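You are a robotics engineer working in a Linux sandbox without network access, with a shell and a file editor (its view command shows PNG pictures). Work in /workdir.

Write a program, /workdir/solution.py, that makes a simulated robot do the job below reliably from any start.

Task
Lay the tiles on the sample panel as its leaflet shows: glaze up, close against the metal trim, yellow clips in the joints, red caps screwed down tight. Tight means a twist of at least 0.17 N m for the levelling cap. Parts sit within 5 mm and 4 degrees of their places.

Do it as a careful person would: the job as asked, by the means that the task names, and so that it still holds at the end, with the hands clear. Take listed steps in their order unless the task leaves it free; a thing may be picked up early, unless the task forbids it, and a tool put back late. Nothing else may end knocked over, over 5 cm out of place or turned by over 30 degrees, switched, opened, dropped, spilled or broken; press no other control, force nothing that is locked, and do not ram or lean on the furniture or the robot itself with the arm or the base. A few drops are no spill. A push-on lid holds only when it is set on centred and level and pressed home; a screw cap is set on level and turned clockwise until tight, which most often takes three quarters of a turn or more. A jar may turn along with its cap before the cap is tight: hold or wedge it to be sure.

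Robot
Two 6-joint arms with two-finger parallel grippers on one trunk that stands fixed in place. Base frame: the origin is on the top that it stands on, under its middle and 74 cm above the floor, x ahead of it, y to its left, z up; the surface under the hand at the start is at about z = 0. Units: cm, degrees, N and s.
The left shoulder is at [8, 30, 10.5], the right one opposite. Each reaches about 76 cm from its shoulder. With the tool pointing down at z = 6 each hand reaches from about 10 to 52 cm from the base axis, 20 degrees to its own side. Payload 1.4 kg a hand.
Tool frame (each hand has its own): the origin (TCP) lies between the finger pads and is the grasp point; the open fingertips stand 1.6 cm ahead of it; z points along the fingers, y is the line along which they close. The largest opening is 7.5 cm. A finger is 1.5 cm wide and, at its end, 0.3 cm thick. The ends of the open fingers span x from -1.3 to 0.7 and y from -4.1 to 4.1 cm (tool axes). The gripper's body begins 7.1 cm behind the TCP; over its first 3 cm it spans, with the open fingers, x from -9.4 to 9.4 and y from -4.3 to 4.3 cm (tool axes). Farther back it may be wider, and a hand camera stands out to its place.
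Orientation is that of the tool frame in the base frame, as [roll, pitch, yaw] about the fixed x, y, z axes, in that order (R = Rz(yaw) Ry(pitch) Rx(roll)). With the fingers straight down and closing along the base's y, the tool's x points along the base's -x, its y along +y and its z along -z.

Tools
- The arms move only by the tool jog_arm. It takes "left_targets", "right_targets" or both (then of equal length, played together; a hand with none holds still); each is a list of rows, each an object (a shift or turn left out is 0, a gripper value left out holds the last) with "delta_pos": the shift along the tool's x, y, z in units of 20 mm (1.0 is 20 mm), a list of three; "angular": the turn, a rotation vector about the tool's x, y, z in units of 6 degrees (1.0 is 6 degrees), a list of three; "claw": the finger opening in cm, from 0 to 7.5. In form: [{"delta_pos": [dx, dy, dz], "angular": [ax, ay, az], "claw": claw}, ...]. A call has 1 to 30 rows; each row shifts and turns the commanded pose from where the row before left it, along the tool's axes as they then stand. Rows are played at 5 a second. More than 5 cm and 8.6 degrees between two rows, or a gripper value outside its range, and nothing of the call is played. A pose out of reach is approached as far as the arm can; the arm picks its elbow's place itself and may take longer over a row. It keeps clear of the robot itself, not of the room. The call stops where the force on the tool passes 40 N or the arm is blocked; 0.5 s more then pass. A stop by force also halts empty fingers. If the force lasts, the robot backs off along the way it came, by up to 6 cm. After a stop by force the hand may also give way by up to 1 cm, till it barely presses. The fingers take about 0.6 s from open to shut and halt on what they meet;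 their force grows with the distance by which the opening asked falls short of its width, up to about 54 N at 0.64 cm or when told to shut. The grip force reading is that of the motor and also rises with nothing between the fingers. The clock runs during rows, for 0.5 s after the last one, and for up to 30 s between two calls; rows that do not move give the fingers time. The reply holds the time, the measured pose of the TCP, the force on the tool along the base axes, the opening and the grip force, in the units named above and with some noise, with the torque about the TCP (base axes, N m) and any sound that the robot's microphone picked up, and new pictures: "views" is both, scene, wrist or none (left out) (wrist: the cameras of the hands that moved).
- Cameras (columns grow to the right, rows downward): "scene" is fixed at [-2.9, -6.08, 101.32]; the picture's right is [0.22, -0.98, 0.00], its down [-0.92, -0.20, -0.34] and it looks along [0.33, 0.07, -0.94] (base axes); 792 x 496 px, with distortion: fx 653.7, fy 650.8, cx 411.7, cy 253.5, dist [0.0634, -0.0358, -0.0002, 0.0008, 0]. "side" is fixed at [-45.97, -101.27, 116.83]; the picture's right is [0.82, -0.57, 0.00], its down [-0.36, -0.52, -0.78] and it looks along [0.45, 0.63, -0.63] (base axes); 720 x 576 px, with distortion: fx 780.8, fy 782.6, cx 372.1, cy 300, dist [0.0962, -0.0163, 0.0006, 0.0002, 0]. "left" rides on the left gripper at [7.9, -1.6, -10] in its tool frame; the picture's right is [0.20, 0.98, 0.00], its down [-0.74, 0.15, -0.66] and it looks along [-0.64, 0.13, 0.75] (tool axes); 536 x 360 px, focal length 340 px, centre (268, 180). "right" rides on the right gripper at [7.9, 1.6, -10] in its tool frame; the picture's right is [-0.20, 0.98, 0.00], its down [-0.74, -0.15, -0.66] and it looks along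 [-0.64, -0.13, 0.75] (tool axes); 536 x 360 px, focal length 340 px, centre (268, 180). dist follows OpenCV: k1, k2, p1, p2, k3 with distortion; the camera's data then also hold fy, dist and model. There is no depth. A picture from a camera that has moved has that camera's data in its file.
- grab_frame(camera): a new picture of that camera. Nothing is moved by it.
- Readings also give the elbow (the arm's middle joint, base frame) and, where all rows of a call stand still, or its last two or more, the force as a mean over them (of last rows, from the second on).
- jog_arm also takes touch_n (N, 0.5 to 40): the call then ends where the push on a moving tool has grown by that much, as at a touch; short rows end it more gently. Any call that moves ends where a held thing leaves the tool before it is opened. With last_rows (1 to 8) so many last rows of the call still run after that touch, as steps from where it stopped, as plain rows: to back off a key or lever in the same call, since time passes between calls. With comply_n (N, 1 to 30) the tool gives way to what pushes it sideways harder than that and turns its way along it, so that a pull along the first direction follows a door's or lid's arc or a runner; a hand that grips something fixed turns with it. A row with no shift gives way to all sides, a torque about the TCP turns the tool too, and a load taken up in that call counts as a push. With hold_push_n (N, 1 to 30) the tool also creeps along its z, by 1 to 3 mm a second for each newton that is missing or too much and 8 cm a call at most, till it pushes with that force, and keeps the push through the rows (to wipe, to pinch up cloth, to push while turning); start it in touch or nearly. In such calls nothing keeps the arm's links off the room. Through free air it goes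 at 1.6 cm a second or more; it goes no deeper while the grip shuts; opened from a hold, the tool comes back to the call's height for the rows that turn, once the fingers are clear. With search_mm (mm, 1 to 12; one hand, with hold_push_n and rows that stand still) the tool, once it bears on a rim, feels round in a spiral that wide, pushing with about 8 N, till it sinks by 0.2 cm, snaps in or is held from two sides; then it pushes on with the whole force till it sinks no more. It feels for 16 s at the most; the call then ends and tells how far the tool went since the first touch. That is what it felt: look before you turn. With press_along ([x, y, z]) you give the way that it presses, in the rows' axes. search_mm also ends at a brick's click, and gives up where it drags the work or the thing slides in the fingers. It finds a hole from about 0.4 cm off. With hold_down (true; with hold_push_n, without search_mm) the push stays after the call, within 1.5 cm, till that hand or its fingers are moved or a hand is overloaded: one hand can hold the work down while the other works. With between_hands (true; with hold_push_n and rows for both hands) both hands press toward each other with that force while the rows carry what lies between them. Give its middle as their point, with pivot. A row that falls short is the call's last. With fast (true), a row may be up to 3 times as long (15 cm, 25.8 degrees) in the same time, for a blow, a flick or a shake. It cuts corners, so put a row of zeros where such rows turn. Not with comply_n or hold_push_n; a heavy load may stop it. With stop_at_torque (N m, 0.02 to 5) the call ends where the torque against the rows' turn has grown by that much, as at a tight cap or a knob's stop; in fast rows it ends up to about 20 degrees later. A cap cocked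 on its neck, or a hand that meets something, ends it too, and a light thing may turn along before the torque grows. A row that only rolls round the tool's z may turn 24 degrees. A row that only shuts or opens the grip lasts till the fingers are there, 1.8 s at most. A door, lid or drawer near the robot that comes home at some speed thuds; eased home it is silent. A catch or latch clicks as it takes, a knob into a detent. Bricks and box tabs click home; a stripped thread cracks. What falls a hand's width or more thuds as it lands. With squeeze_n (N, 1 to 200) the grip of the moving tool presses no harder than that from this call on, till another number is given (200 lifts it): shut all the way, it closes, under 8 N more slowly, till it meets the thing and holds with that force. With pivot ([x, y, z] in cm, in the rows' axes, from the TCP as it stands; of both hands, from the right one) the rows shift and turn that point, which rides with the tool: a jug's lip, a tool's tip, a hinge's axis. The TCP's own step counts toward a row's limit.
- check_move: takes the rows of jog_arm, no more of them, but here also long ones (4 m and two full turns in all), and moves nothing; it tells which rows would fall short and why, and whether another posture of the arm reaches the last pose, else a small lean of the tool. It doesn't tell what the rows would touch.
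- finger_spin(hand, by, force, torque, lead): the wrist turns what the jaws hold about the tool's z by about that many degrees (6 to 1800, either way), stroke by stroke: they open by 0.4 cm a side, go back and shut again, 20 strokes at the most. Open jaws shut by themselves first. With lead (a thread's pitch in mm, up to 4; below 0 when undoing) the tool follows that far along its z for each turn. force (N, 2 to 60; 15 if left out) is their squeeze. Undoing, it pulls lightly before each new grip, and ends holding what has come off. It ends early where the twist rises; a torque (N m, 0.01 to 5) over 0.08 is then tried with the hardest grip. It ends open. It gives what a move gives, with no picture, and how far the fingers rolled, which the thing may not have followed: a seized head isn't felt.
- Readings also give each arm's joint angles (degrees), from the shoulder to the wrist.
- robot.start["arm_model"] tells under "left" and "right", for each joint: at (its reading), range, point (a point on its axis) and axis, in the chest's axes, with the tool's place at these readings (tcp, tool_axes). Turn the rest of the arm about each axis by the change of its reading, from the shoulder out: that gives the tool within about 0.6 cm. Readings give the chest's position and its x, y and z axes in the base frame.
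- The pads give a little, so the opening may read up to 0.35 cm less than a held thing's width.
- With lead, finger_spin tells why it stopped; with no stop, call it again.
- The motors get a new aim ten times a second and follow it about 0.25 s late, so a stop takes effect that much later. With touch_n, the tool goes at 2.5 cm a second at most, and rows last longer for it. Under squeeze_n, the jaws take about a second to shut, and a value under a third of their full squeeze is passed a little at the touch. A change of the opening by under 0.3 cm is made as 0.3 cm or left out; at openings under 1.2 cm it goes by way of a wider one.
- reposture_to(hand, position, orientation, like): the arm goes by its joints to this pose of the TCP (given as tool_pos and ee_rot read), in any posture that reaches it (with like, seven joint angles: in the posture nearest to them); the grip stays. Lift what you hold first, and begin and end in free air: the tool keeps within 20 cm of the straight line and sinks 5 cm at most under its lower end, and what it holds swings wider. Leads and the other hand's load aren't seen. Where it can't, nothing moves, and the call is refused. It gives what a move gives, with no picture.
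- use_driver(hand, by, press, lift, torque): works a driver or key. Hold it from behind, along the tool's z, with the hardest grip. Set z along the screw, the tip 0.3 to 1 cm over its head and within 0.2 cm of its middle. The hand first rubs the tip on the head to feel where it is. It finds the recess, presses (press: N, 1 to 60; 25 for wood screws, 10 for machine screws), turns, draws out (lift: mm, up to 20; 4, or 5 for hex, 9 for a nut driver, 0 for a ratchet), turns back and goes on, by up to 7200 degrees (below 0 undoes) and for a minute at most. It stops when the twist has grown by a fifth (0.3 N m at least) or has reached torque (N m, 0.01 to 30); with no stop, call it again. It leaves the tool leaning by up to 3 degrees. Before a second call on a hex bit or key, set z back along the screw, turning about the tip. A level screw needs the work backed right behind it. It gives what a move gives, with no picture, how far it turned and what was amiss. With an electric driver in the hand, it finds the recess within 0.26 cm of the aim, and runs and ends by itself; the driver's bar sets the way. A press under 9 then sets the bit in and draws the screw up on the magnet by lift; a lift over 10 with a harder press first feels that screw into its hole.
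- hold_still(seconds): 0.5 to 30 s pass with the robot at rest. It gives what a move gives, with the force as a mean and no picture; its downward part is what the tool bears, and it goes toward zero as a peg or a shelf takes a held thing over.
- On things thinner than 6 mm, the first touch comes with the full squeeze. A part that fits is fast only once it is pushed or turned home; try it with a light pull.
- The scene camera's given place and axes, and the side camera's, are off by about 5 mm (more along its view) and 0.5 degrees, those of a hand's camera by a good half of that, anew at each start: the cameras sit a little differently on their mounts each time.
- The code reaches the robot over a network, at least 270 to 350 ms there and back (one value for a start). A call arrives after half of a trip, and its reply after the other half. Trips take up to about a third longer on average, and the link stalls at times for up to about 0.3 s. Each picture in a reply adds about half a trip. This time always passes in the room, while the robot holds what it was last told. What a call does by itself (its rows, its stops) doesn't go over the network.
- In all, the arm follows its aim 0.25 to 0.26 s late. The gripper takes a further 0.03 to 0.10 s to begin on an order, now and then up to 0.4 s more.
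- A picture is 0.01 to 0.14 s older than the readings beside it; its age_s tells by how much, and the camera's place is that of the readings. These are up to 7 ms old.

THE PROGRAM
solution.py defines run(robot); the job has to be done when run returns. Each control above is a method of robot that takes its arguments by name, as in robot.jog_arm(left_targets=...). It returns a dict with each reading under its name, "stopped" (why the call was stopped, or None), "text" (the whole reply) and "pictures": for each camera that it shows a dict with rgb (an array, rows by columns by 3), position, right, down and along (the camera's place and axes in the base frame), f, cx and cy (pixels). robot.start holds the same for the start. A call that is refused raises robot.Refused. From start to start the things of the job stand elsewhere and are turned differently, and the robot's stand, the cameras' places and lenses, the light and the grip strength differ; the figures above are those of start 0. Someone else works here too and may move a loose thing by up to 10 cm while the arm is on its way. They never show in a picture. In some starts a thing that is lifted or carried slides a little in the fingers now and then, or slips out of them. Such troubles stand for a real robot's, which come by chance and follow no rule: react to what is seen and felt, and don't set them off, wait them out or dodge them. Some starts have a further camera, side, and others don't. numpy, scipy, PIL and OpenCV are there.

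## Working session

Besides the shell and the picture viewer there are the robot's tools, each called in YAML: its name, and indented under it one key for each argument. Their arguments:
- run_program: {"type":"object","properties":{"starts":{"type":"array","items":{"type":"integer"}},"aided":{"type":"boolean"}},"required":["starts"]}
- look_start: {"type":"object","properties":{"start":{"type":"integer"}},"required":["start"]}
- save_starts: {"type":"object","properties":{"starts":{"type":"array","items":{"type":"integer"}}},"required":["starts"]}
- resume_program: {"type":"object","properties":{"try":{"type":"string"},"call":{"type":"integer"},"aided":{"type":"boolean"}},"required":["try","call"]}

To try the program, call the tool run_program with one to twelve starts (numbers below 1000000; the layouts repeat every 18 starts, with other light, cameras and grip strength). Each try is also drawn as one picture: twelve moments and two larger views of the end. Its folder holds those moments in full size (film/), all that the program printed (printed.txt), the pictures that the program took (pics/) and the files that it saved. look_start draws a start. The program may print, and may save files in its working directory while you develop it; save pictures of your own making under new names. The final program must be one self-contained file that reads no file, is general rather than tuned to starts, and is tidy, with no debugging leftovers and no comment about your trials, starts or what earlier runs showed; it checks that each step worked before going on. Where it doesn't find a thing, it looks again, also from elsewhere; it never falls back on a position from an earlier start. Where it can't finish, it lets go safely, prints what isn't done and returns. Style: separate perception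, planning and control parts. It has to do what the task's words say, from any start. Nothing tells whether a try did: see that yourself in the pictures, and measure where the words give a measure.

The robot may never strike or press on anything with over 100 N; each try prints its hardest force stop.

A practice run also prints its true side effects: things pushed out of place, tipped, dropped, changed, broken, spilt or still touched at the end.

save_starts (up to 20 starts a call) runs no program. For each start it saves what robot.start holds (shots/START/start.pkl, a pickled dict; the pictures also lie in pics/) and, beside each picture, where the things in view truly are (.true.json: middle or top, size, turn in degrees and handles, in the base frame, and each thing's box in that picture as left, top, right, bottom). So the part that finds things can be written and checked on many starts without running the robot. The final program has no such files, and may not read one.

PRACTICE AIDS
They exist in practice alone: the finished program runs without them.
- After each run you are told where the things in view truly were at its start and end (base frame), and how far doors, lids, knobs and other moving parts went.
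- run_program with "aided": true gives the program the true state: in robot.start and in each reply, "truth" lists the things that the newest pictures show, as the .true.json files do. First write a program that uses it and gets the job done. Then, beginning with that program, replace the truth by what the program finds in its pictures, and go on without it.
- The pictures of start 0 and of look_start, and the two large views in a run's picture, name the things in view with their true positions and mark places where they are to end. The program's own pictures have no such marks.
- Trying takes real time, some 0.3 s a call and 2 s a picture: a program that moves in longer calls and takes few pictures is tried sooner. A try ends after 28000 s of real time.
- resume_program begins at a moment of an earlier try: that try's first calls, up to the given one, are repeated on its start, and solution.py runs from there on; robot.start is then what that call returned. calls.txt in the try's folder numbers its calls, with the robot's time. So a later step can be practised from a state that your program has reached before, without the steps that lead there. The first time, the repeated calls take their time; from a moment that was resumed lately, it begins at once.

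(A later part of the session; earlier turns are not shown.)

```bash
cd /workdir && cat src/40_state.py
```

```text
# ======================================================================================
# Perception: what is known of the arms and the bench
# ======================================================================================

class Setback(Exception):
    """A step did not work; it may be tried again after a new look."""


class Calibration:
    """A Kalman filter over the panel's place and over what each arm's readings miss: for each
    joint an offset and a give under the hand's weight, a shift of the arm's base, and a small
    drift of the tool that fades as it travels. Its frame is the scene camera's base frame."""

    OFFSETS, GIVES, BASE, DRIFT = slice(0, 6), slice(6, 12), slice(12, 15), slice(15, 21)
    ARM = {"left": np.arange(21), "right": np.arange(21, 42)}
    PANEL = np.arange(42, 45)
    GIVE = np.array([0, 0.01, 0.02, 0.075, 0.08, 0.05]) * DEG
    DRIFT_SPREAD = np.r_[[0.1] * 3, [0.25 * DEG] * 3]
    HAND_MASS_AT, USUAL_LEVERS = (-3, 0, -10), np.array([0, 35, 24, 0, 0, 0])

    def __init__(self, start):
        self.chains = {hand: Chain(start, hand) for hand in HANDS}
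        arm = np.r_[np.zeros(6), self.GIVE, np.zeros(9)]
        doubt = np.r_[np.array([0.7, 0.6, 0.6, 2.5, 2, 2]) * DEG, 0.3 * self.GIVE + 0.01 * DEG, 1.3, 1.3, 0.3,
                      self.DRIFT_SPREAD]
        self.state = np.r_[arm, arm, np.zeros(3)]
        self.covariance = np.diag(np.r_[doubt, doubt, np.zeros(3)] ** 2)
        self.last_seen_from = {hand: np.eye(4) for hand in HANDS}

    def panel(self, state=None):
        x, y, yaw = (self.state if state is None else state)[self.PANEL]
        return flat_pose((x, y, 0), yaw)

    def place_panel(self, pose):
        self.state[self.PANEL] = pose[0, 3], pose[1, 3], yaw_of(pose)
        self.covariance[self.PANEL] = self.covariance[:, self.PANEL] = 0
        self.doubt_panel(0.4, 1.2 * DEG)

    def doubt_panel(self, shift, turn):
        """Allows for the panel having slid, and having turned about its middle."""
        swing = turn * np.r_[np.cross(EZ, -self.panel()[:3, :3] @ PANEL_MIDDLE)[:2], 1]
        self.covariance[np.ix_(self.PANEL, self.PANEL)] += np.diag([shift ** 2, shift ** 2, 0]) + np.outer(swing, swing)

    def bends(self, hand, angles, state=None):
        """By how much the joints truly stand off these readings."""
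        arm = (self.state if state is None else state)[self.ARM[hand]]
        pose, points, axes = self.chains[hand].forward(angles)
        levers = self.chains[hand].jacobian(make_pose(apply(pose, self.HAND_MASS_AT)), points, axes)[2]
        return arm[self.OFFSETS] - arm[self.GIVES] * (levers + self.USUAL_LEVERS)

    def tool(self, hand, angles, reading=None, state=None):
        """The tool's true pose at these joint readings; its own reading is finer than theirs."""
        arm, chain = (self.state if state is None else state)[self.ARM[hand]], self.chains[hand]
        pose = chain.forward(angles + self.bends(hand, angles, state))[0]
        if reading is not None:
            pose = pose @ inv(chain.forward(angles)[0]) @ reading
        return shifted(nudged(pose, arm[self.DRIFT]), arm[self.BASE])

    def angles_for(self, hand, tool, seed=None):
        """The joint readings at which the tool is truly at this pose, limits aside, or None."""
        arm = self.state[self.ARM[hand]]
        true = self.chains[hand].inverse(nudged(shifted(tool, -arm[self.BASE]), -arm[self.DRIFT]), seed)
        return None if true is None else true - self.bends(hand, true - self.bends(hand, true))

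    def arrive(self, hand, reading):
        """Lets the drift fade for the way that the tool has come since its last look."""
        way = step_between(self.last_seen_from[hand], reading)
        kept = 0.95 * np.exp(-norm(way[:3]) / 20 - norm(way[3:]) / (70 * DEG))
        drift = self.ARM[hand][self.DRIFT]
        self.state[drift] *= kept
        self.covariance[drift] *= kept
        self.covariance[:, drift] *= kept
        self.covariance[drift, drift] += (1 - kept ** 2) * self.DRIFT_SPREAD ** 2
        self.last_seen_from[hand] = reading

    def slopes(self, hand, angles):
        """How the panel's pose, as seen from the hand, changes with each part of the state."""
        tool, panel = self.tool(hand, angles), self.panel()
        slopes = np.zeros((6, len(self.state)))
        for i in np.r_[self.ARM[hand], self.PANEL]:
            state = self.state.copy()
            state[i] += 1e-5
            slopes[:, i] = step_between(panel, tool @ inv(self.tool(hand, angles, None, state)) @ self.panel(state)) / 1e-5
        return slopes

    def expected_spread(self, slopes):
        return slopes @ self.covariance @ slopes.T

    def surprise(self, slopes, seen):
        step = step_between(self.panel(), seen)
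        return step @ np.linalg.solve(self.expected_spread(slopes), step)

    def absorb(self, hand, angles, slopes, fit):
        """Takes in a fit of the panel that was made with the expected spread as its prior."""
        expected, tool = self.expected_spread(slopes), self.tool(hand, angles)
        gain = self.covariance @ slopes.T @ inv(expected)
        for _ in range(3):
            self.state += gain @ step_between(tool @ inv(self.tool(hand, angles)) @ self.panel(), fit.pose)
        self.covariance -= gain @ (expected - fit.covariance) @ gain.T
        self.covariance = (self.covariance + self.covariance.T) / 2


class Part:
    """A tile, clip or cap. It is sure once a hand's camera has measured its pose."""

    def __init__(self, kind, pose, sure=False):
        self.kind, self.pose, self.sure = kind, pose, sure
        self.slot, self.held = None, False

    @property
    def middle(self):
        return apply(self.pose, self.kind.middle)

    @property
    def loose(self):
        return self.slot is None and not self.held


class Bench:
    """Where the board, the panel and the parts are."""

    def __init__(self, calibration):
        self.calibration, self.board, self.parts = calibration, np.eye(4), []

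    @property
    def panel(self):
        return self.calibration.panel()

    def loose(self, kind):
        return [part for part in self.parts if part.kind is kind and part.loose]

    def carry_along(self, former_panel):
        """Moves what lies on the panel with it, after the panel's pose has changed."""
        for part in self.parts:
            if part.slot is not None:
                part.pose = self.panel @ inv(former_panel) @ part.pose

    def in_work_area(self, places):
        local = (np.asarray(places)[..., :2] - self.board[:2, 3]) @ self.board[:2, :2]
        return ((local > BOARD[0][:2] - (26, 6)) & (local < BOARD[1][:2] + (5, 6))).all(-1)

    def levels_at(self, point):
        """The heights of the level faces that a part here may stand on, the likeliest first."""
        def within(pose, low, high, margin):
            local = apply(inv(pose), point)[:2]
            return (local > low[:2] - margin).all() and (local < high[:2] + margin).all()

        if within(self.panel, PANEL_LOW, PANEL_HIGH, 0):
            return [RIB_TOP, SLAB_TOP, TILE_TOP]
        if any(within(self.board, *rack, 1) for rack in RACKS):
            return [RACK_TOP, BOARD_TOP]
        return [BOARD_TOP] if within(self.board, *BOARD, 0) else [0.0]

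    def blockers(self, but=None):
        """The boxes that may hide something from a camera."""
        boxes = [(self.panel, *trim) for trim in TRIMS]
        boxes.append((self.panel, PANEL_LOW + 0.15, PANEL_HIGH - 0.15))
        for part in self.parts:
            if part is not but and (part.sure or part.kind.shape == "tile"):
                boxes += [(part.pose, low - 0.04, high + 0.04) for low, high in part.kind.boxes]
        return boxes

    def note(self, kind, pose, sure):
        """Enters a loose part, in place of one of its kind that was thought to be about there."""
        middle = apply(pose, kind.middle)
        near = [part for part in self.loose(kind) if norm((part.middle - middle)[:2]) < 2.2]
        if not near:
            self.parts.append(Part(kind, pose, sure))
            return self.parts[-1]
        part = min(near, key=lambda part: norm(part.middle - middle))
        if sure or not part.sure or norm((part.middle - middle)[:2]) > 1.5:
            part.pose, part.sure = pose, sure
        return part


class Eyes:
    """Takes pictures and keeps the calibration and the bench up to date with them."""

    HELD_SPREAD = {"tile": spread((0.5, 0.1, 0.2), np.array([2, 4, 1.2]) * DEG),
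                   "clip": spread((0.4, 0.15, 0.2), np.array([2, 5, 2]) * DEG),
                   "cap": spread((0.4, 0.12, 0.2), np.array([2.5, 5, 1]) * DEG)}

    def __init__(self, link, bench):
        self.link, self.bench, self.calibration = link, bench, bench.calibration
        self.finger_views, self.mounts = {}, {}

    def learn_mount(self, arm, picture):
        view = View(picture, arm.opening)
        view.pose = inv(arm.reading) @ view.pose
        views = self.finger_views.setdefault(arm.hand, [])
        views.append(view)
        for other in views:
            other.pose = view.pose
        mount = camera_mount(views)
        if mount is not None or arm.hand not in self.mounts:
            self.mounts[arm.hand] = view.pose if mount is None else mount

    def look(self, arm, learn_mount=False):
        """A hand's view, posed on the bench. Measures the part in the hand and the panel on the way."""
        picture = self.link.picture(arm.hand)
        if learn_mount:
            self.learn_mount(arm, picture)
        view = View(picture, arm.opening)
        view.pose = self.mounts[arm.hand]
        view.mask_gripper(np.eye(4))
        if arm.load is not None:
            self.measure_load(arm, view)
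        self.calibration.arrive(arm.hand, arm.reading)
        view.pose = arm.tool @ self.mounts[arm.hand]
        view.shows_panel = self.measure_panel(arm, view)
        if arm.load is not None:
            arm.load.pose = view.pose @ inv(self.mounts[arm.hand]) @ arm.in_hand
        return view

    def measure_load(self, arm, view):
        kind = arm.load.kind
        edges, doubt = part_edges(kind), self.HELD_SPREAD[kind.shape]
        fit = fit_edges([view], edges, arm.in_hand, doubt, reaches=(8, 6, 4, 3, 2, 2))
        if fit.share < 0.85 or kind.shape == "tile":
            steps = step_grid((2.4, 0.2), None, (0.8, 0.2), None, (16 * DEG, 2 * DEG), None)
            start = search_edges(view, edges, arm.in_hand, steps)
            other = fit_edges([view], edges, start, doubt, reaches=(6, 4, 3, 2, 2))
            fit = other if other.agreed > fit.agreed + 3 else fit
        if fit.share < 0.5 or fit.agreed < 15:
            raise Setback(f"the {kind.name} is not seen in the hand")
        arm.in_hand = fit.pose
        view.load_fit = fit

    def measure_panel(self, arm, view):
        """Fits the panel if enough of it shows, and corrects the calibration and the view's pose."""
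        calibration, former = self.calibration, self.bench.panel
        if arm.load is not None:
            arm.load.pose = arm.tool @ arm.in_hand
        blockers = self.bench.blockers()[:2] + self.bench.blockers()[3:]
        points = apply(former, np.vstack([edge[0] for edge in panel_edges(view, former)]))
        if (view.shows(points) & ~hidden(view.pose[:3, 3], points, blockers)).sum() < 70:
            return False
        slopes = calibration.slopes(arm.hand, arm.angles)
        expected = calibration.expected_spread(slopes)

        def fit_from(start, doubt):
            moved = [(start @ inv(former) @ pose, *size) for pose, *size in blockers]
            if arm.load is not None:
                moved += [(arm.load.pose, *size) for size in arm.load.kind.boxes]
            return fit_edges([view], panel_edges, former, doubt, moved, start)

        wide = expected + spread(1.0, 1.5 * DEG)
        fits = [fit_from(former, expected)]
        if fits[0].share < 0.9:
            start = search_edges(view, panel_edges, former, step_grid((1.2, 0.3), (1.6, 0.08), None, None, None, None),
                                 blockers, span=2)
            fits.append(fit_from(start, wide))
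        if max(fit.share for fit in fits) < 0.85:
            covered = view.cover([apply(pose, box(*size)) for pose, *size in blockers[2:]], 4)
            start = search_panel(view, former, covered)
            if start is not None:
                fits.append(fit_from(start, wide))
        best = max(fits, key=lambda fit: fit.agreed * fit.share * (1.1 if fit is fits[0] else 1))
        view.panel_fit = best
        if best.share < 0.65 or best.agreed < 60:
            return False
        if calibration.surprise(slopes, best.pose) > 30:
            calibration.doubt_panel(1.0, 3 * DEG)
        fit = fit_from(best.pose, calibration.expected_spread(slopes))
        calibration.absorb(arm.hand, arm.angles, slopes, fit)
        self.bench.carry_along(former)
        view.pose = arm.tool @ self.mounts[arm.hand]
        return True

    def shown_share(self, view, part, pose=None):
        """How much of a part's outline lies in the free part of the view."""
        pose = part.pose if pose is None else pose
        points = apply(pose, np.vstack([edge[0] for edge in part_edges(part.kind)(view, pose)]))
        return (view.shows(points) & ~hidden(view.pose[:3, 3], points, self.bench.blockers(part))).mean()

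    def settled(self, view, kind, fit, blockers):
        """The fit with the part flat on the face under it, if that suits the picture as well."""
        level = min(self.bench.levels_at(fit.pose[:3, 3]), key=lambda level: abs(level - fit.pose[2, 3]))
        if tilt_of(fit.pose) > 9 * DEG or abs(level - fit.pose[2, 3]) > 0.7:
            return fit
        flat = flat_pose(view.on_level(view.project(fit.pose[:3, 3]), level), yaw_of(fit.pose))
        doubt = spread((0.5, 0.5, 0.03 if view.shows_panel else 0.1), np.array([0.3, 0.3, 5]) * DEG)
        other = fit_edges([view], part_edges(kind, blockers), flat, doubt, blockers, reaches=(4, 3, 2, 2))
        return other if other.agreed >= 0.85 * fit.agreed else fit

    def measure(self, view, part, within=0.0):
        """Measures a part that is about where it is thought to be, give or take so much."""
        blockers = self.bench.blockers(part)
        edges, start = part_edges(part.kind, blockers), part.pose
        if within:
            turn = (6 * DEG, 1.5 * DEG) if part.kind is not CAP else None
            start = search_edges(view, edges, start, step_grid((within, 0.15), (within, 0.15), None, None, None, turn), blockers)
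        fit = fit_edges([view], edges, start, spread((0.5, 0.5, 0.3), np.array([3, 3, 5]) * DEG), blockers,
                        reaches=(7, 5, 3, 2, 2))
        fit = view.part_fit = self.settled(view, part.kind, fit, blockers)
        if fit.share < 0.6 or fit.agreed < 25:
            return False
        part.pose, part.sure = fit.pose, True
        return True

    def unexplained(self, view, kind, margin):
        """The kind's colour in the view, without the parts that are laid or held."""
        mask = colour_mask(view, kind)
        for part in self.bench.parts:
            if part.kind is kind and not part.loose:
                mask &= ~silhouette(view, kind, part.pose, margin)
        return mask

    def detect(self, view):
        """Measures each loose clip and cap that a hand's view shows whole."""
        for kind in (CLIP, CAP):
            for patch, place, area in blobs(view, self.unexplained(view, kind, 6), 2.0):
                if not (1.5 < area < 25 and norm(place - view.pose[:3, 3]) < 27 and self.bench.in_work_area(place)):
                    continue
                near = min(self.bench.loose(kind), key=lambda part: norm(part.middle - place), default=None)
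                near = near if near is not None and norm((near.middle - place)[:2]) < 3 else Part(kind, np.eye(4))
                blockers = self.bench.blockers(near)
                fit, quality = fit_blob(view, kind, patch, self.bench.levels_at(place)[0], blockers)
                if quality > 0.78 and self.shown_share(view, near, fit.pose) > 0.85:
                    self.bench.note(kind, self.settled(view, kind, fit, blockers).pose, True)

    def scene(self, picture, arms):
        view = View(picture)
        for arm in arms:
            view.free[view.cover(arm.hulls())] = 0
        return view

    def find_panel(self, view):
        pose, quality = find_panel(view)
        if quality < 0.2:
            raise Setback("the panel is not seen")
        former = self.bench.panel
        self.calibration.place_panel(pose)
        self.bench.carry_along(former)

    def find_loose_parts(self, view):
        """Makes the list of loose parts agree with the scene picture."""
        bench, found = self.bench, []
        for kind in KINDS:
            missing = (3 if kind.shape == "tile" else 4) - sum(p.kind is kind and not p.loose for p in bench.parts)
            if kind.shape == "tile":
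                def allowed(places):
                    inside = bench.in_work_area(places)
                    for part in bench.parts:
                        if part.kind is kind and part.slot is not None:
                            inside &= (np.abs((places - part.pose[:2, 3]) @ part.pose[:2, :2]) > (3, 9)).any(2)
                    return inside

                places = [(pose[:3, 3], yaw_of(pose)) for pose, _ in itertools.islice(find_tiles(view, kind, allowed), missing)]
                height = RACK_TOP
            else:
                patches = [(place, area) for _, place, area in blobs(view, self.unexplained(view, kind, 4), 1.5)
                           if 2.2 < area < 30 and bench.in_work_area(place)]
                patches.sort(key=lambda patch: norm(patch[0] - apply(bench.board, PANEL_MIDDLE - 12 * EX)))
                places, height = [(place, 0.0) for place, _ in patches[:missing + 1]], 1.5 - kind.middle[2]
            for place, yaw in places:
                level, eye = bench.levels_at(place)[0], view.pose[:3, 3]
                place = place + (level - height) * (place - eye) / (place - eye)[2]
                found.append(bench.note(kind, flat_pose(np.r_[place[:2], level], yaw), False))
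        bench.parts = [part for part in bench.parts if part in found or not part.loose]
```

```bash
cd /workdir && cat src/50_planning.py src/60_control.py
```

```text
# ======================================================================================
# Planning
# ======================================================================================

def tool_pose(tip, heading, lean=0.0):
    """The tool with its fingertips at a point, its camera looking along the heading, and its
    fingers leaning that way from straight down."""
    turn = rotation(heading * EZ) @ rotation(-lean * EY) @ np.diag([-1.0, 1, -1])
    return make_pose(tip - FINGERTIP * turn[:, 2], turn)


def backed(tool, distance):
    return shifted(tool, -distance * tool[:3, 2])


def wire(corners, spacing):
    """Points along the edges of a box, or of a piece given as two sections of four corners."""
    pairs = [(i, i + 4) for i in range(4)] + [(i + k, (i + 1) % 4 + k) for i in range(4) for k in (0, 4)]
    return np.vstack([corners] + [along(corners[i], corners[j], int(norm(corners[i] - corners[j]) / spacing))[0]
                                  for i, j in pairs])


def box_wire(low, high, spacing):
    return wire(box(low, high)[[0, 1, 3, 2, 4, 5, 7, 6]], spacing)


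@functools.lru_cache(maxsize=None)
def gripper_points(opening):
    fingers = [wire(piece, 0.5 if piece[:, 2].max() > -2 else 1.0) for piece in finger_pieces(opening)]
    points = np.vstack(fingers + [box_wire(*PALM, 1.5), box_wire(*CAMERA_BODY, 1.8)])
    return np.unique(points.round(2), axis=0)


def part_points(kind):
    return kind.corners if kind is CAP else np.vstack([box_wire(*size, 0.6) for size in kind.boxes])


class Obstacles:
    """Upright prisms, each a rectangle grown by a radius. Fingertips may come close to the
    top of those that parts lie on."""

    TALL, NEAR = 99.0, 0.3

    def __init__(self, bench, but=()):
        self.rows = []
        self.add_box(bench.board, (-200, -200, 0), (200, 200, 0), self.NEAR)
        for size in (BOARD, *RACKS):
            self.add_box(bench.board, *size, self.NEAR)
        self.add_box(bench.panel, PANEL_LOW, np.r_[PANEL_HIGH[:2], RIB_TOP], self.NEAR)
        for trim in TRIMS:
            self.add_box(bench.panel, *trim)
        for start, top in ((3.3, 1.5), (4.4, 4), (6.2, 8), (8.8, 13), (11.8, 26)):
            self.add_box(bench.board, (start, -60, 0), (40, 30, top))
        self.add_post((0, 0), 5.0, 3.0)
        self.add_post((0, 0), 3.8, self.TALL)
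        for chain in bench.calibration.chains.values():
            self.add_post(chain.base, 5.8, self.TALL)
        for part in bench.parts:
            if part.held or part in but:
                continue
            if part.kind.shape != "tile" and not part.sure:
                self.add_post(part.middle, 2.8, part.pose[2, 3] + 4.6)
            elif part.kind is CAP and tilt_of(part.pose) < 35 * DEG:
                for radius, height in ((SKIRT_RADIUS, 1.0), (NECK_RADIUS + 0.1, CAP_HEIGHT)):
                    self.add_post(apply(part.pose, 0.8 * height * EZ), radius, apply(part.pose, ring(radius, height))[:, 2].max())
            else:
                for size in part.kind.boxes:
                    self.add_box(part.pose, *size)
        self.rows = np.array(self.rows, np.float32)

    def add_post(self, centre, radius, top):
        self.rows.append((centre[0], centre[1], 1, 0, 0, 0, radius, top, 0))

    def add_box(self, pose, low, high, allowance=0.0):
        corners = apply(pose, box(low, high))
        centre, size, angle = cv2.minAreaRect(corners[:, :2].astype(np.float32))
        self.rows.append((*centre, np.cos(angle * DEG), np.sin(angle * DEG), size[0] / 2, size[1] / 2, 0,
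                          corners[:, 2].max(), allowance))

    def gaps(self, points):
        """How far each point is beside each prism, and how far above it."""
        x, y, cosine, sine, half_x, half_y, radius, top, _ = self.rows.T
        points = points.astype(np.float32)
        dx, dy = points[:, :1] - x, points[:, 1:2] - y
        beside = np.hypot(np.maximum(np.abs(dx * cosine + dy * sine) - half_x, 0),
                          np.maximum(np.abs(dy * cosine - dx * sine) - half_y, 0)) - radius
        return beside, points[:, 2:] - top

    def clearance(self, points):
        beside, above = self.gaps(points)
        return np.maximum(np.where(beside > 0, beside, -9), above + self.rows[:, 8]).min()

    def lift(self, points, side, height):
        """How much higher the points must be to pass with these margins over all that is not tall."""
        beside, above = self.gaps(points)
        return max(0.0, ((height - above) * (beside < side) * (self.rows[:, 7] < self.TALL)).max())


class Grip:
    """A way to hold a part: the tool's pose in the part's frame, and the part's width between the pads."""

    def __init__(self, height, heading, lean, width, cost=0.0):
        self.pose = tool_pose((height + BLADE * abs(np.sin(lean * DEG))) * EZ, heading * DEG, lean * DEG)
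        self.width, self.cost = width, cost + (lean / 14) ** 2
        self.opening = min(width + (2.8 if width < 2 else 2.2), WIDEST)


GRIPS = {"tile": [Grip(0.15, 90, lean, TILE[0]) for lean in (0, 8, 16, 24, 32, -12)],
         "clip": [Grip(1.85, heading, lean, width, cost) for lean in (0, 10, 20, 30, -12, -24)
                  for heading, width, cost in ((90, STEM[0], 0), (0, STEM[1], 5))],
         "cap": [Grip(1.6, 0, lean, 2 * NECK_RADIUS) for lean in (0, 12, 24, -15)]}
SYMMETRIES = {shape: [flat_pose((0, 0, 0), yaw * DEG) for yaw in range(0, 360, step)]
              for shape, step in (("tile", 180), ("clip", 180), ("cap", 20))}
SKEWS = {"tile": [[(0, 0, 0)]],
         "clip": [[(0, 0, 0)], list(itertools.product((0, -15, 15), (0,), (0, -18, 18))),
                  list(itertools.product((0, -25, 25), (0,), (0, -30, 30)))],
         "cap": [[(0, 0, 0)], [(-15, 0, 0), (15, 0, 0)]]}


class Planner:
    """Chooses hands, grips, viewpoints and paths."""

    CLEAR, HOVER, UNREACHABLE = 0.3, 3.5, 30.0
    PARKED = np.array([62, -28, 108, 62, 90, 0]) * DEG

    def __init__(self, bench):
        self.bench, self.calibration, self.chains = bench, bench.calibration, bench.calibration.chains

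    def parked(self, hand):
        return self.PARKED * (-SIDE[hand], 1, 1, 1, 1, 1)

    def posture(self, hand, tool, seed=None):
        """The joint readings for a true pose of the tool, or None if it is beyond the joints' limits."""
        chain = self.chains[hand]
        if seed is None and (norm(tool[:2, 3] - chain.base[:2]) > 68 or abs(chain.seed(tool)[5]) > 135 * DEG):
            return None
        angles = self.calibration.angles_for(hand, tool, seed)
        return angles if angles is not None and chain.slack(angles) >= 0 else None

    def strain(self, hand, angles):
        """A cost that grows near the joints' limits and with the wrist turned far."""
        return max(0.0, 1 - self.chains[hand].slack(angles) / (12 * DEG)) ** 2 * 2 + 0.15 * angles[5] ** 2

    def reach_cost(self, hand, tools, opening, obstacles):
        """What it costs to pass through these tool poses; None if one is out of reach or not clear."""
        angles, cost = None, 0.0
        for tool in tools:
            angles = self.posture(hand, tool, angles)
            if angles is None:
                return None
            cost = max(cost, self.strain(hand, angles))
        clearance = min(obstacles.clearance(apply(tool, gripper_points(round(opening, 1)))) for tool in tools)
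        return cost + 3 * max(0.0, 0.45 - clearance) if clearance >= self.CLEAR else None

    def take(self, hand, part, grip, obstacles):
        """The cost of taking a part with this grip, and the tool's pose in the part's frame. A light
        part may be taken askew, since the pads turn it square as they shut."""
        options = []
        for skews in SKEWS[part.kind.shape]:
            for symmetry, skew in itertools.product(SYMMETRIES[part.kind.shape], skews):
                relative = symmetry @ grip.pose @ turn_about(0.7 * EZ, rotation(np.array(skew) * DEG))
                tool = part.pose @ relative
                if tool[2, 2] < -0.7:
                    cost = self.reach_cost(hand, (tool, backed(tool, self.HOVER)), grip.opening, obstacles)
                    if cost is not None:
                        options.append((cost + (norm(skew) / 14) ** 2, relative))
            if options or grip.width == STEM[1]:
                break
        return min(options, key=lambda option: option[0], default=None)

    def lay(self, hand, slot, grip_pose, width, obstacles):
        """The cost of laying a part that is held so, and the pose in which it is set down."""
        shape, options = slot.kind.shape, []
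        for short in {"tile": (1.2, 1.6, 2.0), "clip": (2.6,), "cap": (0.0,)}[shape]:
            for symmetry in SYMMETRIES[shape]:
                pose = self.bench.panel @ shifted(slot.pose, -short * EX) @ symmetry
                tool = pose @ grip_pose
                tools = [tool, shifted(tool, (3.6 if shape == "cap" else 2.0) * EZ)]
                if shape == "clip":
                    tools.append(shifted(tool, short * self.bench.panel[:3, 0]))
                cost = self.reach_cost(hand, tools, width + 0.7, obstacles)
                if cost is not None:
                    options.append((cost + short, pose))
            if options:
                break
        return min(options, key=lambda option: option[0], default=None)

    def takes(self, part, grips):
        obstacles = Obstacles(self.bench, [part])
        options = {(hand, grip): self.take(hand, part, grip, obstacles) for hand in HANDS for grip in grips}
        return {key: option for key, option in options.items() if option is not None}

    def lays(self, slot, but):
        stems = [part for part in self.bench.parts if slot.kind is CAP and part.kind is CLIP]
        obstacles = Obstacles(self.bench, but + stems)
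        options = {(hand, grip): self.lay(hand, slot, grip.pose, grip.width, obstacles)
                   for hand in HANDS for grip in GRIPS[slot.kind.shape]}
        return {key: option for key, option in options.items() if option is not None}

    def route(self, takes, lays):
        """The cheapest (cost, hand, grip, tool's pose at the part) that serves both to take and to lay."""
        options = [(cost + lays[hand, grip][0] + grip.cost, hand, grip, relative)
                   for (hand, grip), (cost, relative) in takes.items() if (hand, grip) in lays]
        return min(options, key=lambda option: option[0], default=(self.UNREACHABLE, None, None, None))

    def choose(self, slots):
        """The part for the first of these slots, so that the others can be served too, and its route."""
        parts = self.bench.loose(slots[0].kind)
        takes = [self.takes(part, GRIPS[part.kind.shape]) for part in parts]
        routes = [[self.route(take, lays) for take in takes] for lays in (self.lays(slot, parts) for slot in slots[:len(parts)])]
        order = min(itertools.permutations(range(len(parts)), len(routes)),
                    key=lambda order: sum(row[i][0] for row, i in zip(routes, order)) + 0.05 * routes[0][order[0]][0])
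        return (parts[order[0]], *routes[0][order[0]][1:])

    def viewpoints(self, hand, target, heading=None, lean=15 * DEG, distance=7.5, opening=WIDEST):
        """Tool poses from which the hand's camera sees a point, with their costs, the best first."""
        obstacles, options = Obstacles(self.bench), []
        for own_heading, own_lean in itertools.product(np.arange(-180, 180, 15) * DEG, np.array([-15, 0, 15, 30]) * DEG):
            tool = tool_pose(np.zeros(3), own_heading, own_lean)
            tool[:3, 3] = target - tool[:3, :3] @ (-1.5, 0, distance)
            angles = self.posture(hand, tool)
            if angles is not None and obstacles.clearance(apply(tool, gripper_points(opening))) > 1.0:
                aside = 0 if heading is None else 2 * (1 - np.cos(own_heading - heading))
                options.append((self.strain(hand, angles) + 2 * aside + 3 * (own_lean - lean) ** 2, tool))
        return sorted(options, key=lambda option: option[0])

    def pusher(self, hand, contact, direction, travel, part, near):
        """The pose in which the shut fingers touch a tile's side to push it, near a given pose."""
        obstacles, options = Obstacles(self.bench, [part]), []
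        for turn, lean in itertools.product((90, -90), (0, 8, 16, 24, 32, -12)):
            heading = np.arctan2(direction[1], direction[0]) + turn * DEG
            tool = tool_pose(contact + (0.2 + BLADE * abs(np.sin(lean * DEG))) * EZ - 0.4 * direction, heading, lean * DEG)
            tool = shifted(tool, 0.4 * np.array([np.cos(heading), np.sin(heading), 0]))
            tools = [shifted(tool, 1.5 * EZ - 0.7 * direction), shifted(tool, -0.7 * direction), shifted(tool, travel * direction)]
            cost = self.reach_cost(hand, tools, 0.0, obstacles)
            if cost is not None:
                options.append((cost + (lean / 20) ** 2 + norm(step_between(near, tool)[3:]), tool))
        return min(options, key=lambda option: option[0], default=None)

    def path(self, hand, start, goal, opening, load=None):
        """Three runs of postures: up from the start, across above all things, and down to the goal.
        load holds the points of a carried part in the tool's frame."""
        chain, obstacles = self.chains[hand], Obstacles(self.bench)
        body = gripper_points(round(opening, 1))
        body = body if load is None else np.vstack([body, load])
        way = step_between(chain.forward(start)[0], chain.forward(goal)[0])
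        count = 2 + int(max(norm(way[:3]) / 1.2, np.abs(goal - start).max() / (4 * DEG)))
        line = start + np.linspace(0, 1, count)[:, None] * (goal - start)

        def raised(angles, height):
            return chain.nearest(shifted(chain.forward(angles)[0], height * EZ), angles) if height > 0.01 else angles

        across, heights, steps = line, np.zeros(count), np.abs(np.subtract.outer(np.arange(count), np.arange(count)))
        for _ in range(4):
            lifts = np.array([obstacles.lift(apply(self.calibration.tool(hand, angles), body), 1.2, 1.5) for angles in across])
            if lifts.max() < 0.25:
                break
            heights = (np.where(lifts > 0, heights + lifts, heights) - 0.5 * np.maximum(steps - 1, 0)).max(1)
            across = [raised(angles, height) for angles, height in zip(line, heights)]
        if min(obstacles.clearance(apply(self.calibration.tool(hand, angles), body)) for angles in across) < 0:
            raise Setback("no clear path is found")
        up, down = ([raised(end, height) for height in np.linspace(0, top, 2 + int(top))]
                    for end, top in ((start, heights[0]), (goal, heights[-1])))
        return [up] * (heights[0] > 0.05) + [across] + [down[::-1]] * (heights[-1] > 0.05)


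# ======================================================================================
# Control
# ======================================================================================

class Link:
    """The robot and its newest readings."""

    def __init__(self, robot):
        self.robot, self.readings = robot, dict(robot.start)

    def call(self, control, **arguments):
        try:
            reply = getattr(self.robot, control)(**arguments)
        except self.robot.Refused as refusal:
            raise Setback(f"{control} is refused: {refusal}") from refusal
        self.readings.update(reply)
        return reply

    def picture(self, camera):
        return self.call("grab_frame", camera=camera)["pictures"][camera]


def paced(poses, speed):
    """One pose a row along a run of poses, easing in and out. speed is in cm a row."""
    steps = np.array([step_between(first, second) for first, second in zip(poses, poses[1:])])
    efforts = np.maximum(norm(steps[:, :3], axis=1) / speed, norm(steps[:, 3:], axis=1) / (7.5 * DEG))
    marks = np.r_[0, np.cumsum(efforts + 1e-9)]
    if marks[-1] < 0.5:
        return [poses[-1]]
    strides = np.r_[0.5, np.ones(int(np.ceil(max(0, marks[-1] - 0.9)))), 0.4]
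    places = np.interp(np.cumsum(strides) / strides.sum() * marks[-1], marks, np.arange(len(poses)))
    return [between(poses[int(p)], poses[int(p) + 1], p % 1) for p in places[:-1]] + [poses[-1]]


class Arm:
    """One arm. Its methods take true poses of the tool; the command is kept in the readings' terms."""

    def __init__(self, link, hand, planner):
        self.link, self.hand, self.planner = link, hand, planner
        self.calibration, self.chain = planner.calibration, planner.chains[hand]
        self.command, self.trim = self.reading, np.zeros(6)
        self.load, self.in_hand = None, np.eye(4)

    @property
    def reading(self):
        roll, pitch, yaw = np.array(self.link.readings[f"{self.hand}_ee_rot"]) * DEG
        return make_pose(self.link.readings[f"{self.hand}_tool_pos"],
                         rotation(yaw * EZ) @ rotation(pitch * EY) @ rotation(roll * EX))

    @property
    def angles(self):
        return np.array(self.link.readings[f"{self.hand}_joint angles"])[self.chain.used] * DEG

    @property
    def opening(self):
        return float(self.link.readings[f"{self.hand}_grip_width"])

    @property
    def tool(self):
        return self.calibration.tool(self.hand, self.angles, self.reading)

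    def hulls(self):
        """Rough convex pieces of the whole arm."""
        points, ball = self.chain.forward(self.angles)[1], box((-3.5,) * 3, (3.5,) * 3)
        links = [np.vstack([first + ball, second + ball]) for first, second in zip(points, points[1:])]
        return links + [apply(self.reading, gripper_points(WIDEST))]

    def play(self, commands, claw=None, **options):
        """Sends the commands, one a row. Gives why the robot stopped, or None."""
        rows = []
        for before, after in zip([self.command] + commands, commands):
            step = step_between(np.eye(4), inv(before) @ after)
            rows.append({"delta_pos": (step[:3] / 2).tolist(), "angular": (step[3:] / (6 * DEG)).tolist()})
        if claw is not None:
            rows[0]["claw"] = float(np.clip(claw, 0, WIDEST))
        for first in range(0, len(rows), 30):
            reply = self.link.call("jog_arm", **{f"{self.hand}_targets": rows[first:first + 30]}, **options)
            self.command = commands[first:first + 30][-1]
            if reply["stopped"]:
                self.command, self.trim = self.reading, np.zeros(6)
                return reply["stopped"]
        return None

    def run(self, commands, claw=None, **options):
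        stop = self.play(commands, claw, **options)
        if stop:
            raise Setback(f"the {self.hand} arm stopped: {stop}")

    def command_for(self, tool):
        angles = self.calibration.angles_for(self.hand, tool, self.angles)
        if angles is None or self.chain.slack(angles) < -2.5 * DEG:
            raise Setback(f"a pose is out of the {self.hand} arm's reach")
        return nudged(self.chain.forward(angles)[0], self.trim)

    def straight(self, tools, speed):
        commands = [self.command]
        for tool in tools:
            commands += paced([commands[-1], self.command_for(tool)], speed)
        return commands[1:]

    def glide(self, *tools, speed=1.0, claw=None, wait=0):
        """Moves in straight lines through the poses."""
        commands = self.straight(tools, speed)
        self.run(commands + commands[-1:] * wait, claw)

    def settle(self, tool, tolerance=0.08, tries=3):
        """Trims the command until the tool stands at a pose in free air."""
        for _ in range(tries):
            error = step_between(self.tool, tool)
            if norm(error[:2]) < tolerance and abs(error[2]) < 1.5 * tolerance and norm(error[3:]) < 0.8 * DEG:
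                return
            self.correct(0.8)
            self.glide(tool)

    def correct(self, gain=1.0):
        """Notes how far the tool trails its command in free air, for the moves that follow."""
        lag = step_between(self.reading, self.command)
        if norm(lag[:3]) > 1.5 or norm(lag[3:]) > 4 * DEG:
            raise Setback(f"the {self.hand} hand is held up")
        self.trim = self.trim + gain * (lag - self.trim)

    def advance(self, tool, direction, lead):
        """Pushes on to a pose with the command at most so far ahead. Gives how far the tool stays short."""
        ahead = 0.1
        while True:
            self.glide(shifted(tool, ahead * direction), speed=0.35)
            short = (tool - self.tool)[:3, 3] @ direction
            if short < 0.07 or ahead >= lead:
                return short
            ahead = min(lead, ahead + short + 0.05)

    def relax(self):
        """Takes the command back to where the tool is, so that it presses on nothing."""
        self.run(paced([self.command, self.reading], 1.0))
        self.trim = np.zeros(6)

    def grip(self, opening, **options):
        self.run([self.command], opening, **options)

    def travel(self, goal, claw=None):
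        """Goes over all things to a posture."""
        start = self.chain.inverse(self.command, self.angles)
        load = None if self.load is None else apply(self.in_hand, part_points(self.load.kind))
        runs = self.planner.path(self.hand, self.angles if start is None else start, goal, max(self.opening, claw or 0), load)
        commands = [self.command]
        for postures in runs:
            poses = [commands[-1]] + [self.chain.forward(angles)[0] for angles in postures[1:]]
            commands += paced(poses, 3.0 if len(postures) > 8 else 1.6)
        self.trim = np.zeros(6)
        self.run(commands[1:] + commands[-1:], claw)
        self.correct(0.5)

    def go_to(self, tool, claw=None):
        angles = self.planner.posture(self.hand, tool)
        if angles is None:
            raise Setback(f"a pose is out of the {self.hand} arm's reach")
        self.travel(angles, claw)

    def park(self):
        goal = self.planner.parked(self.hand)
        if np.abs(self.angles - goal).max() > 5 * DEG:
            self.travel(goal)
```

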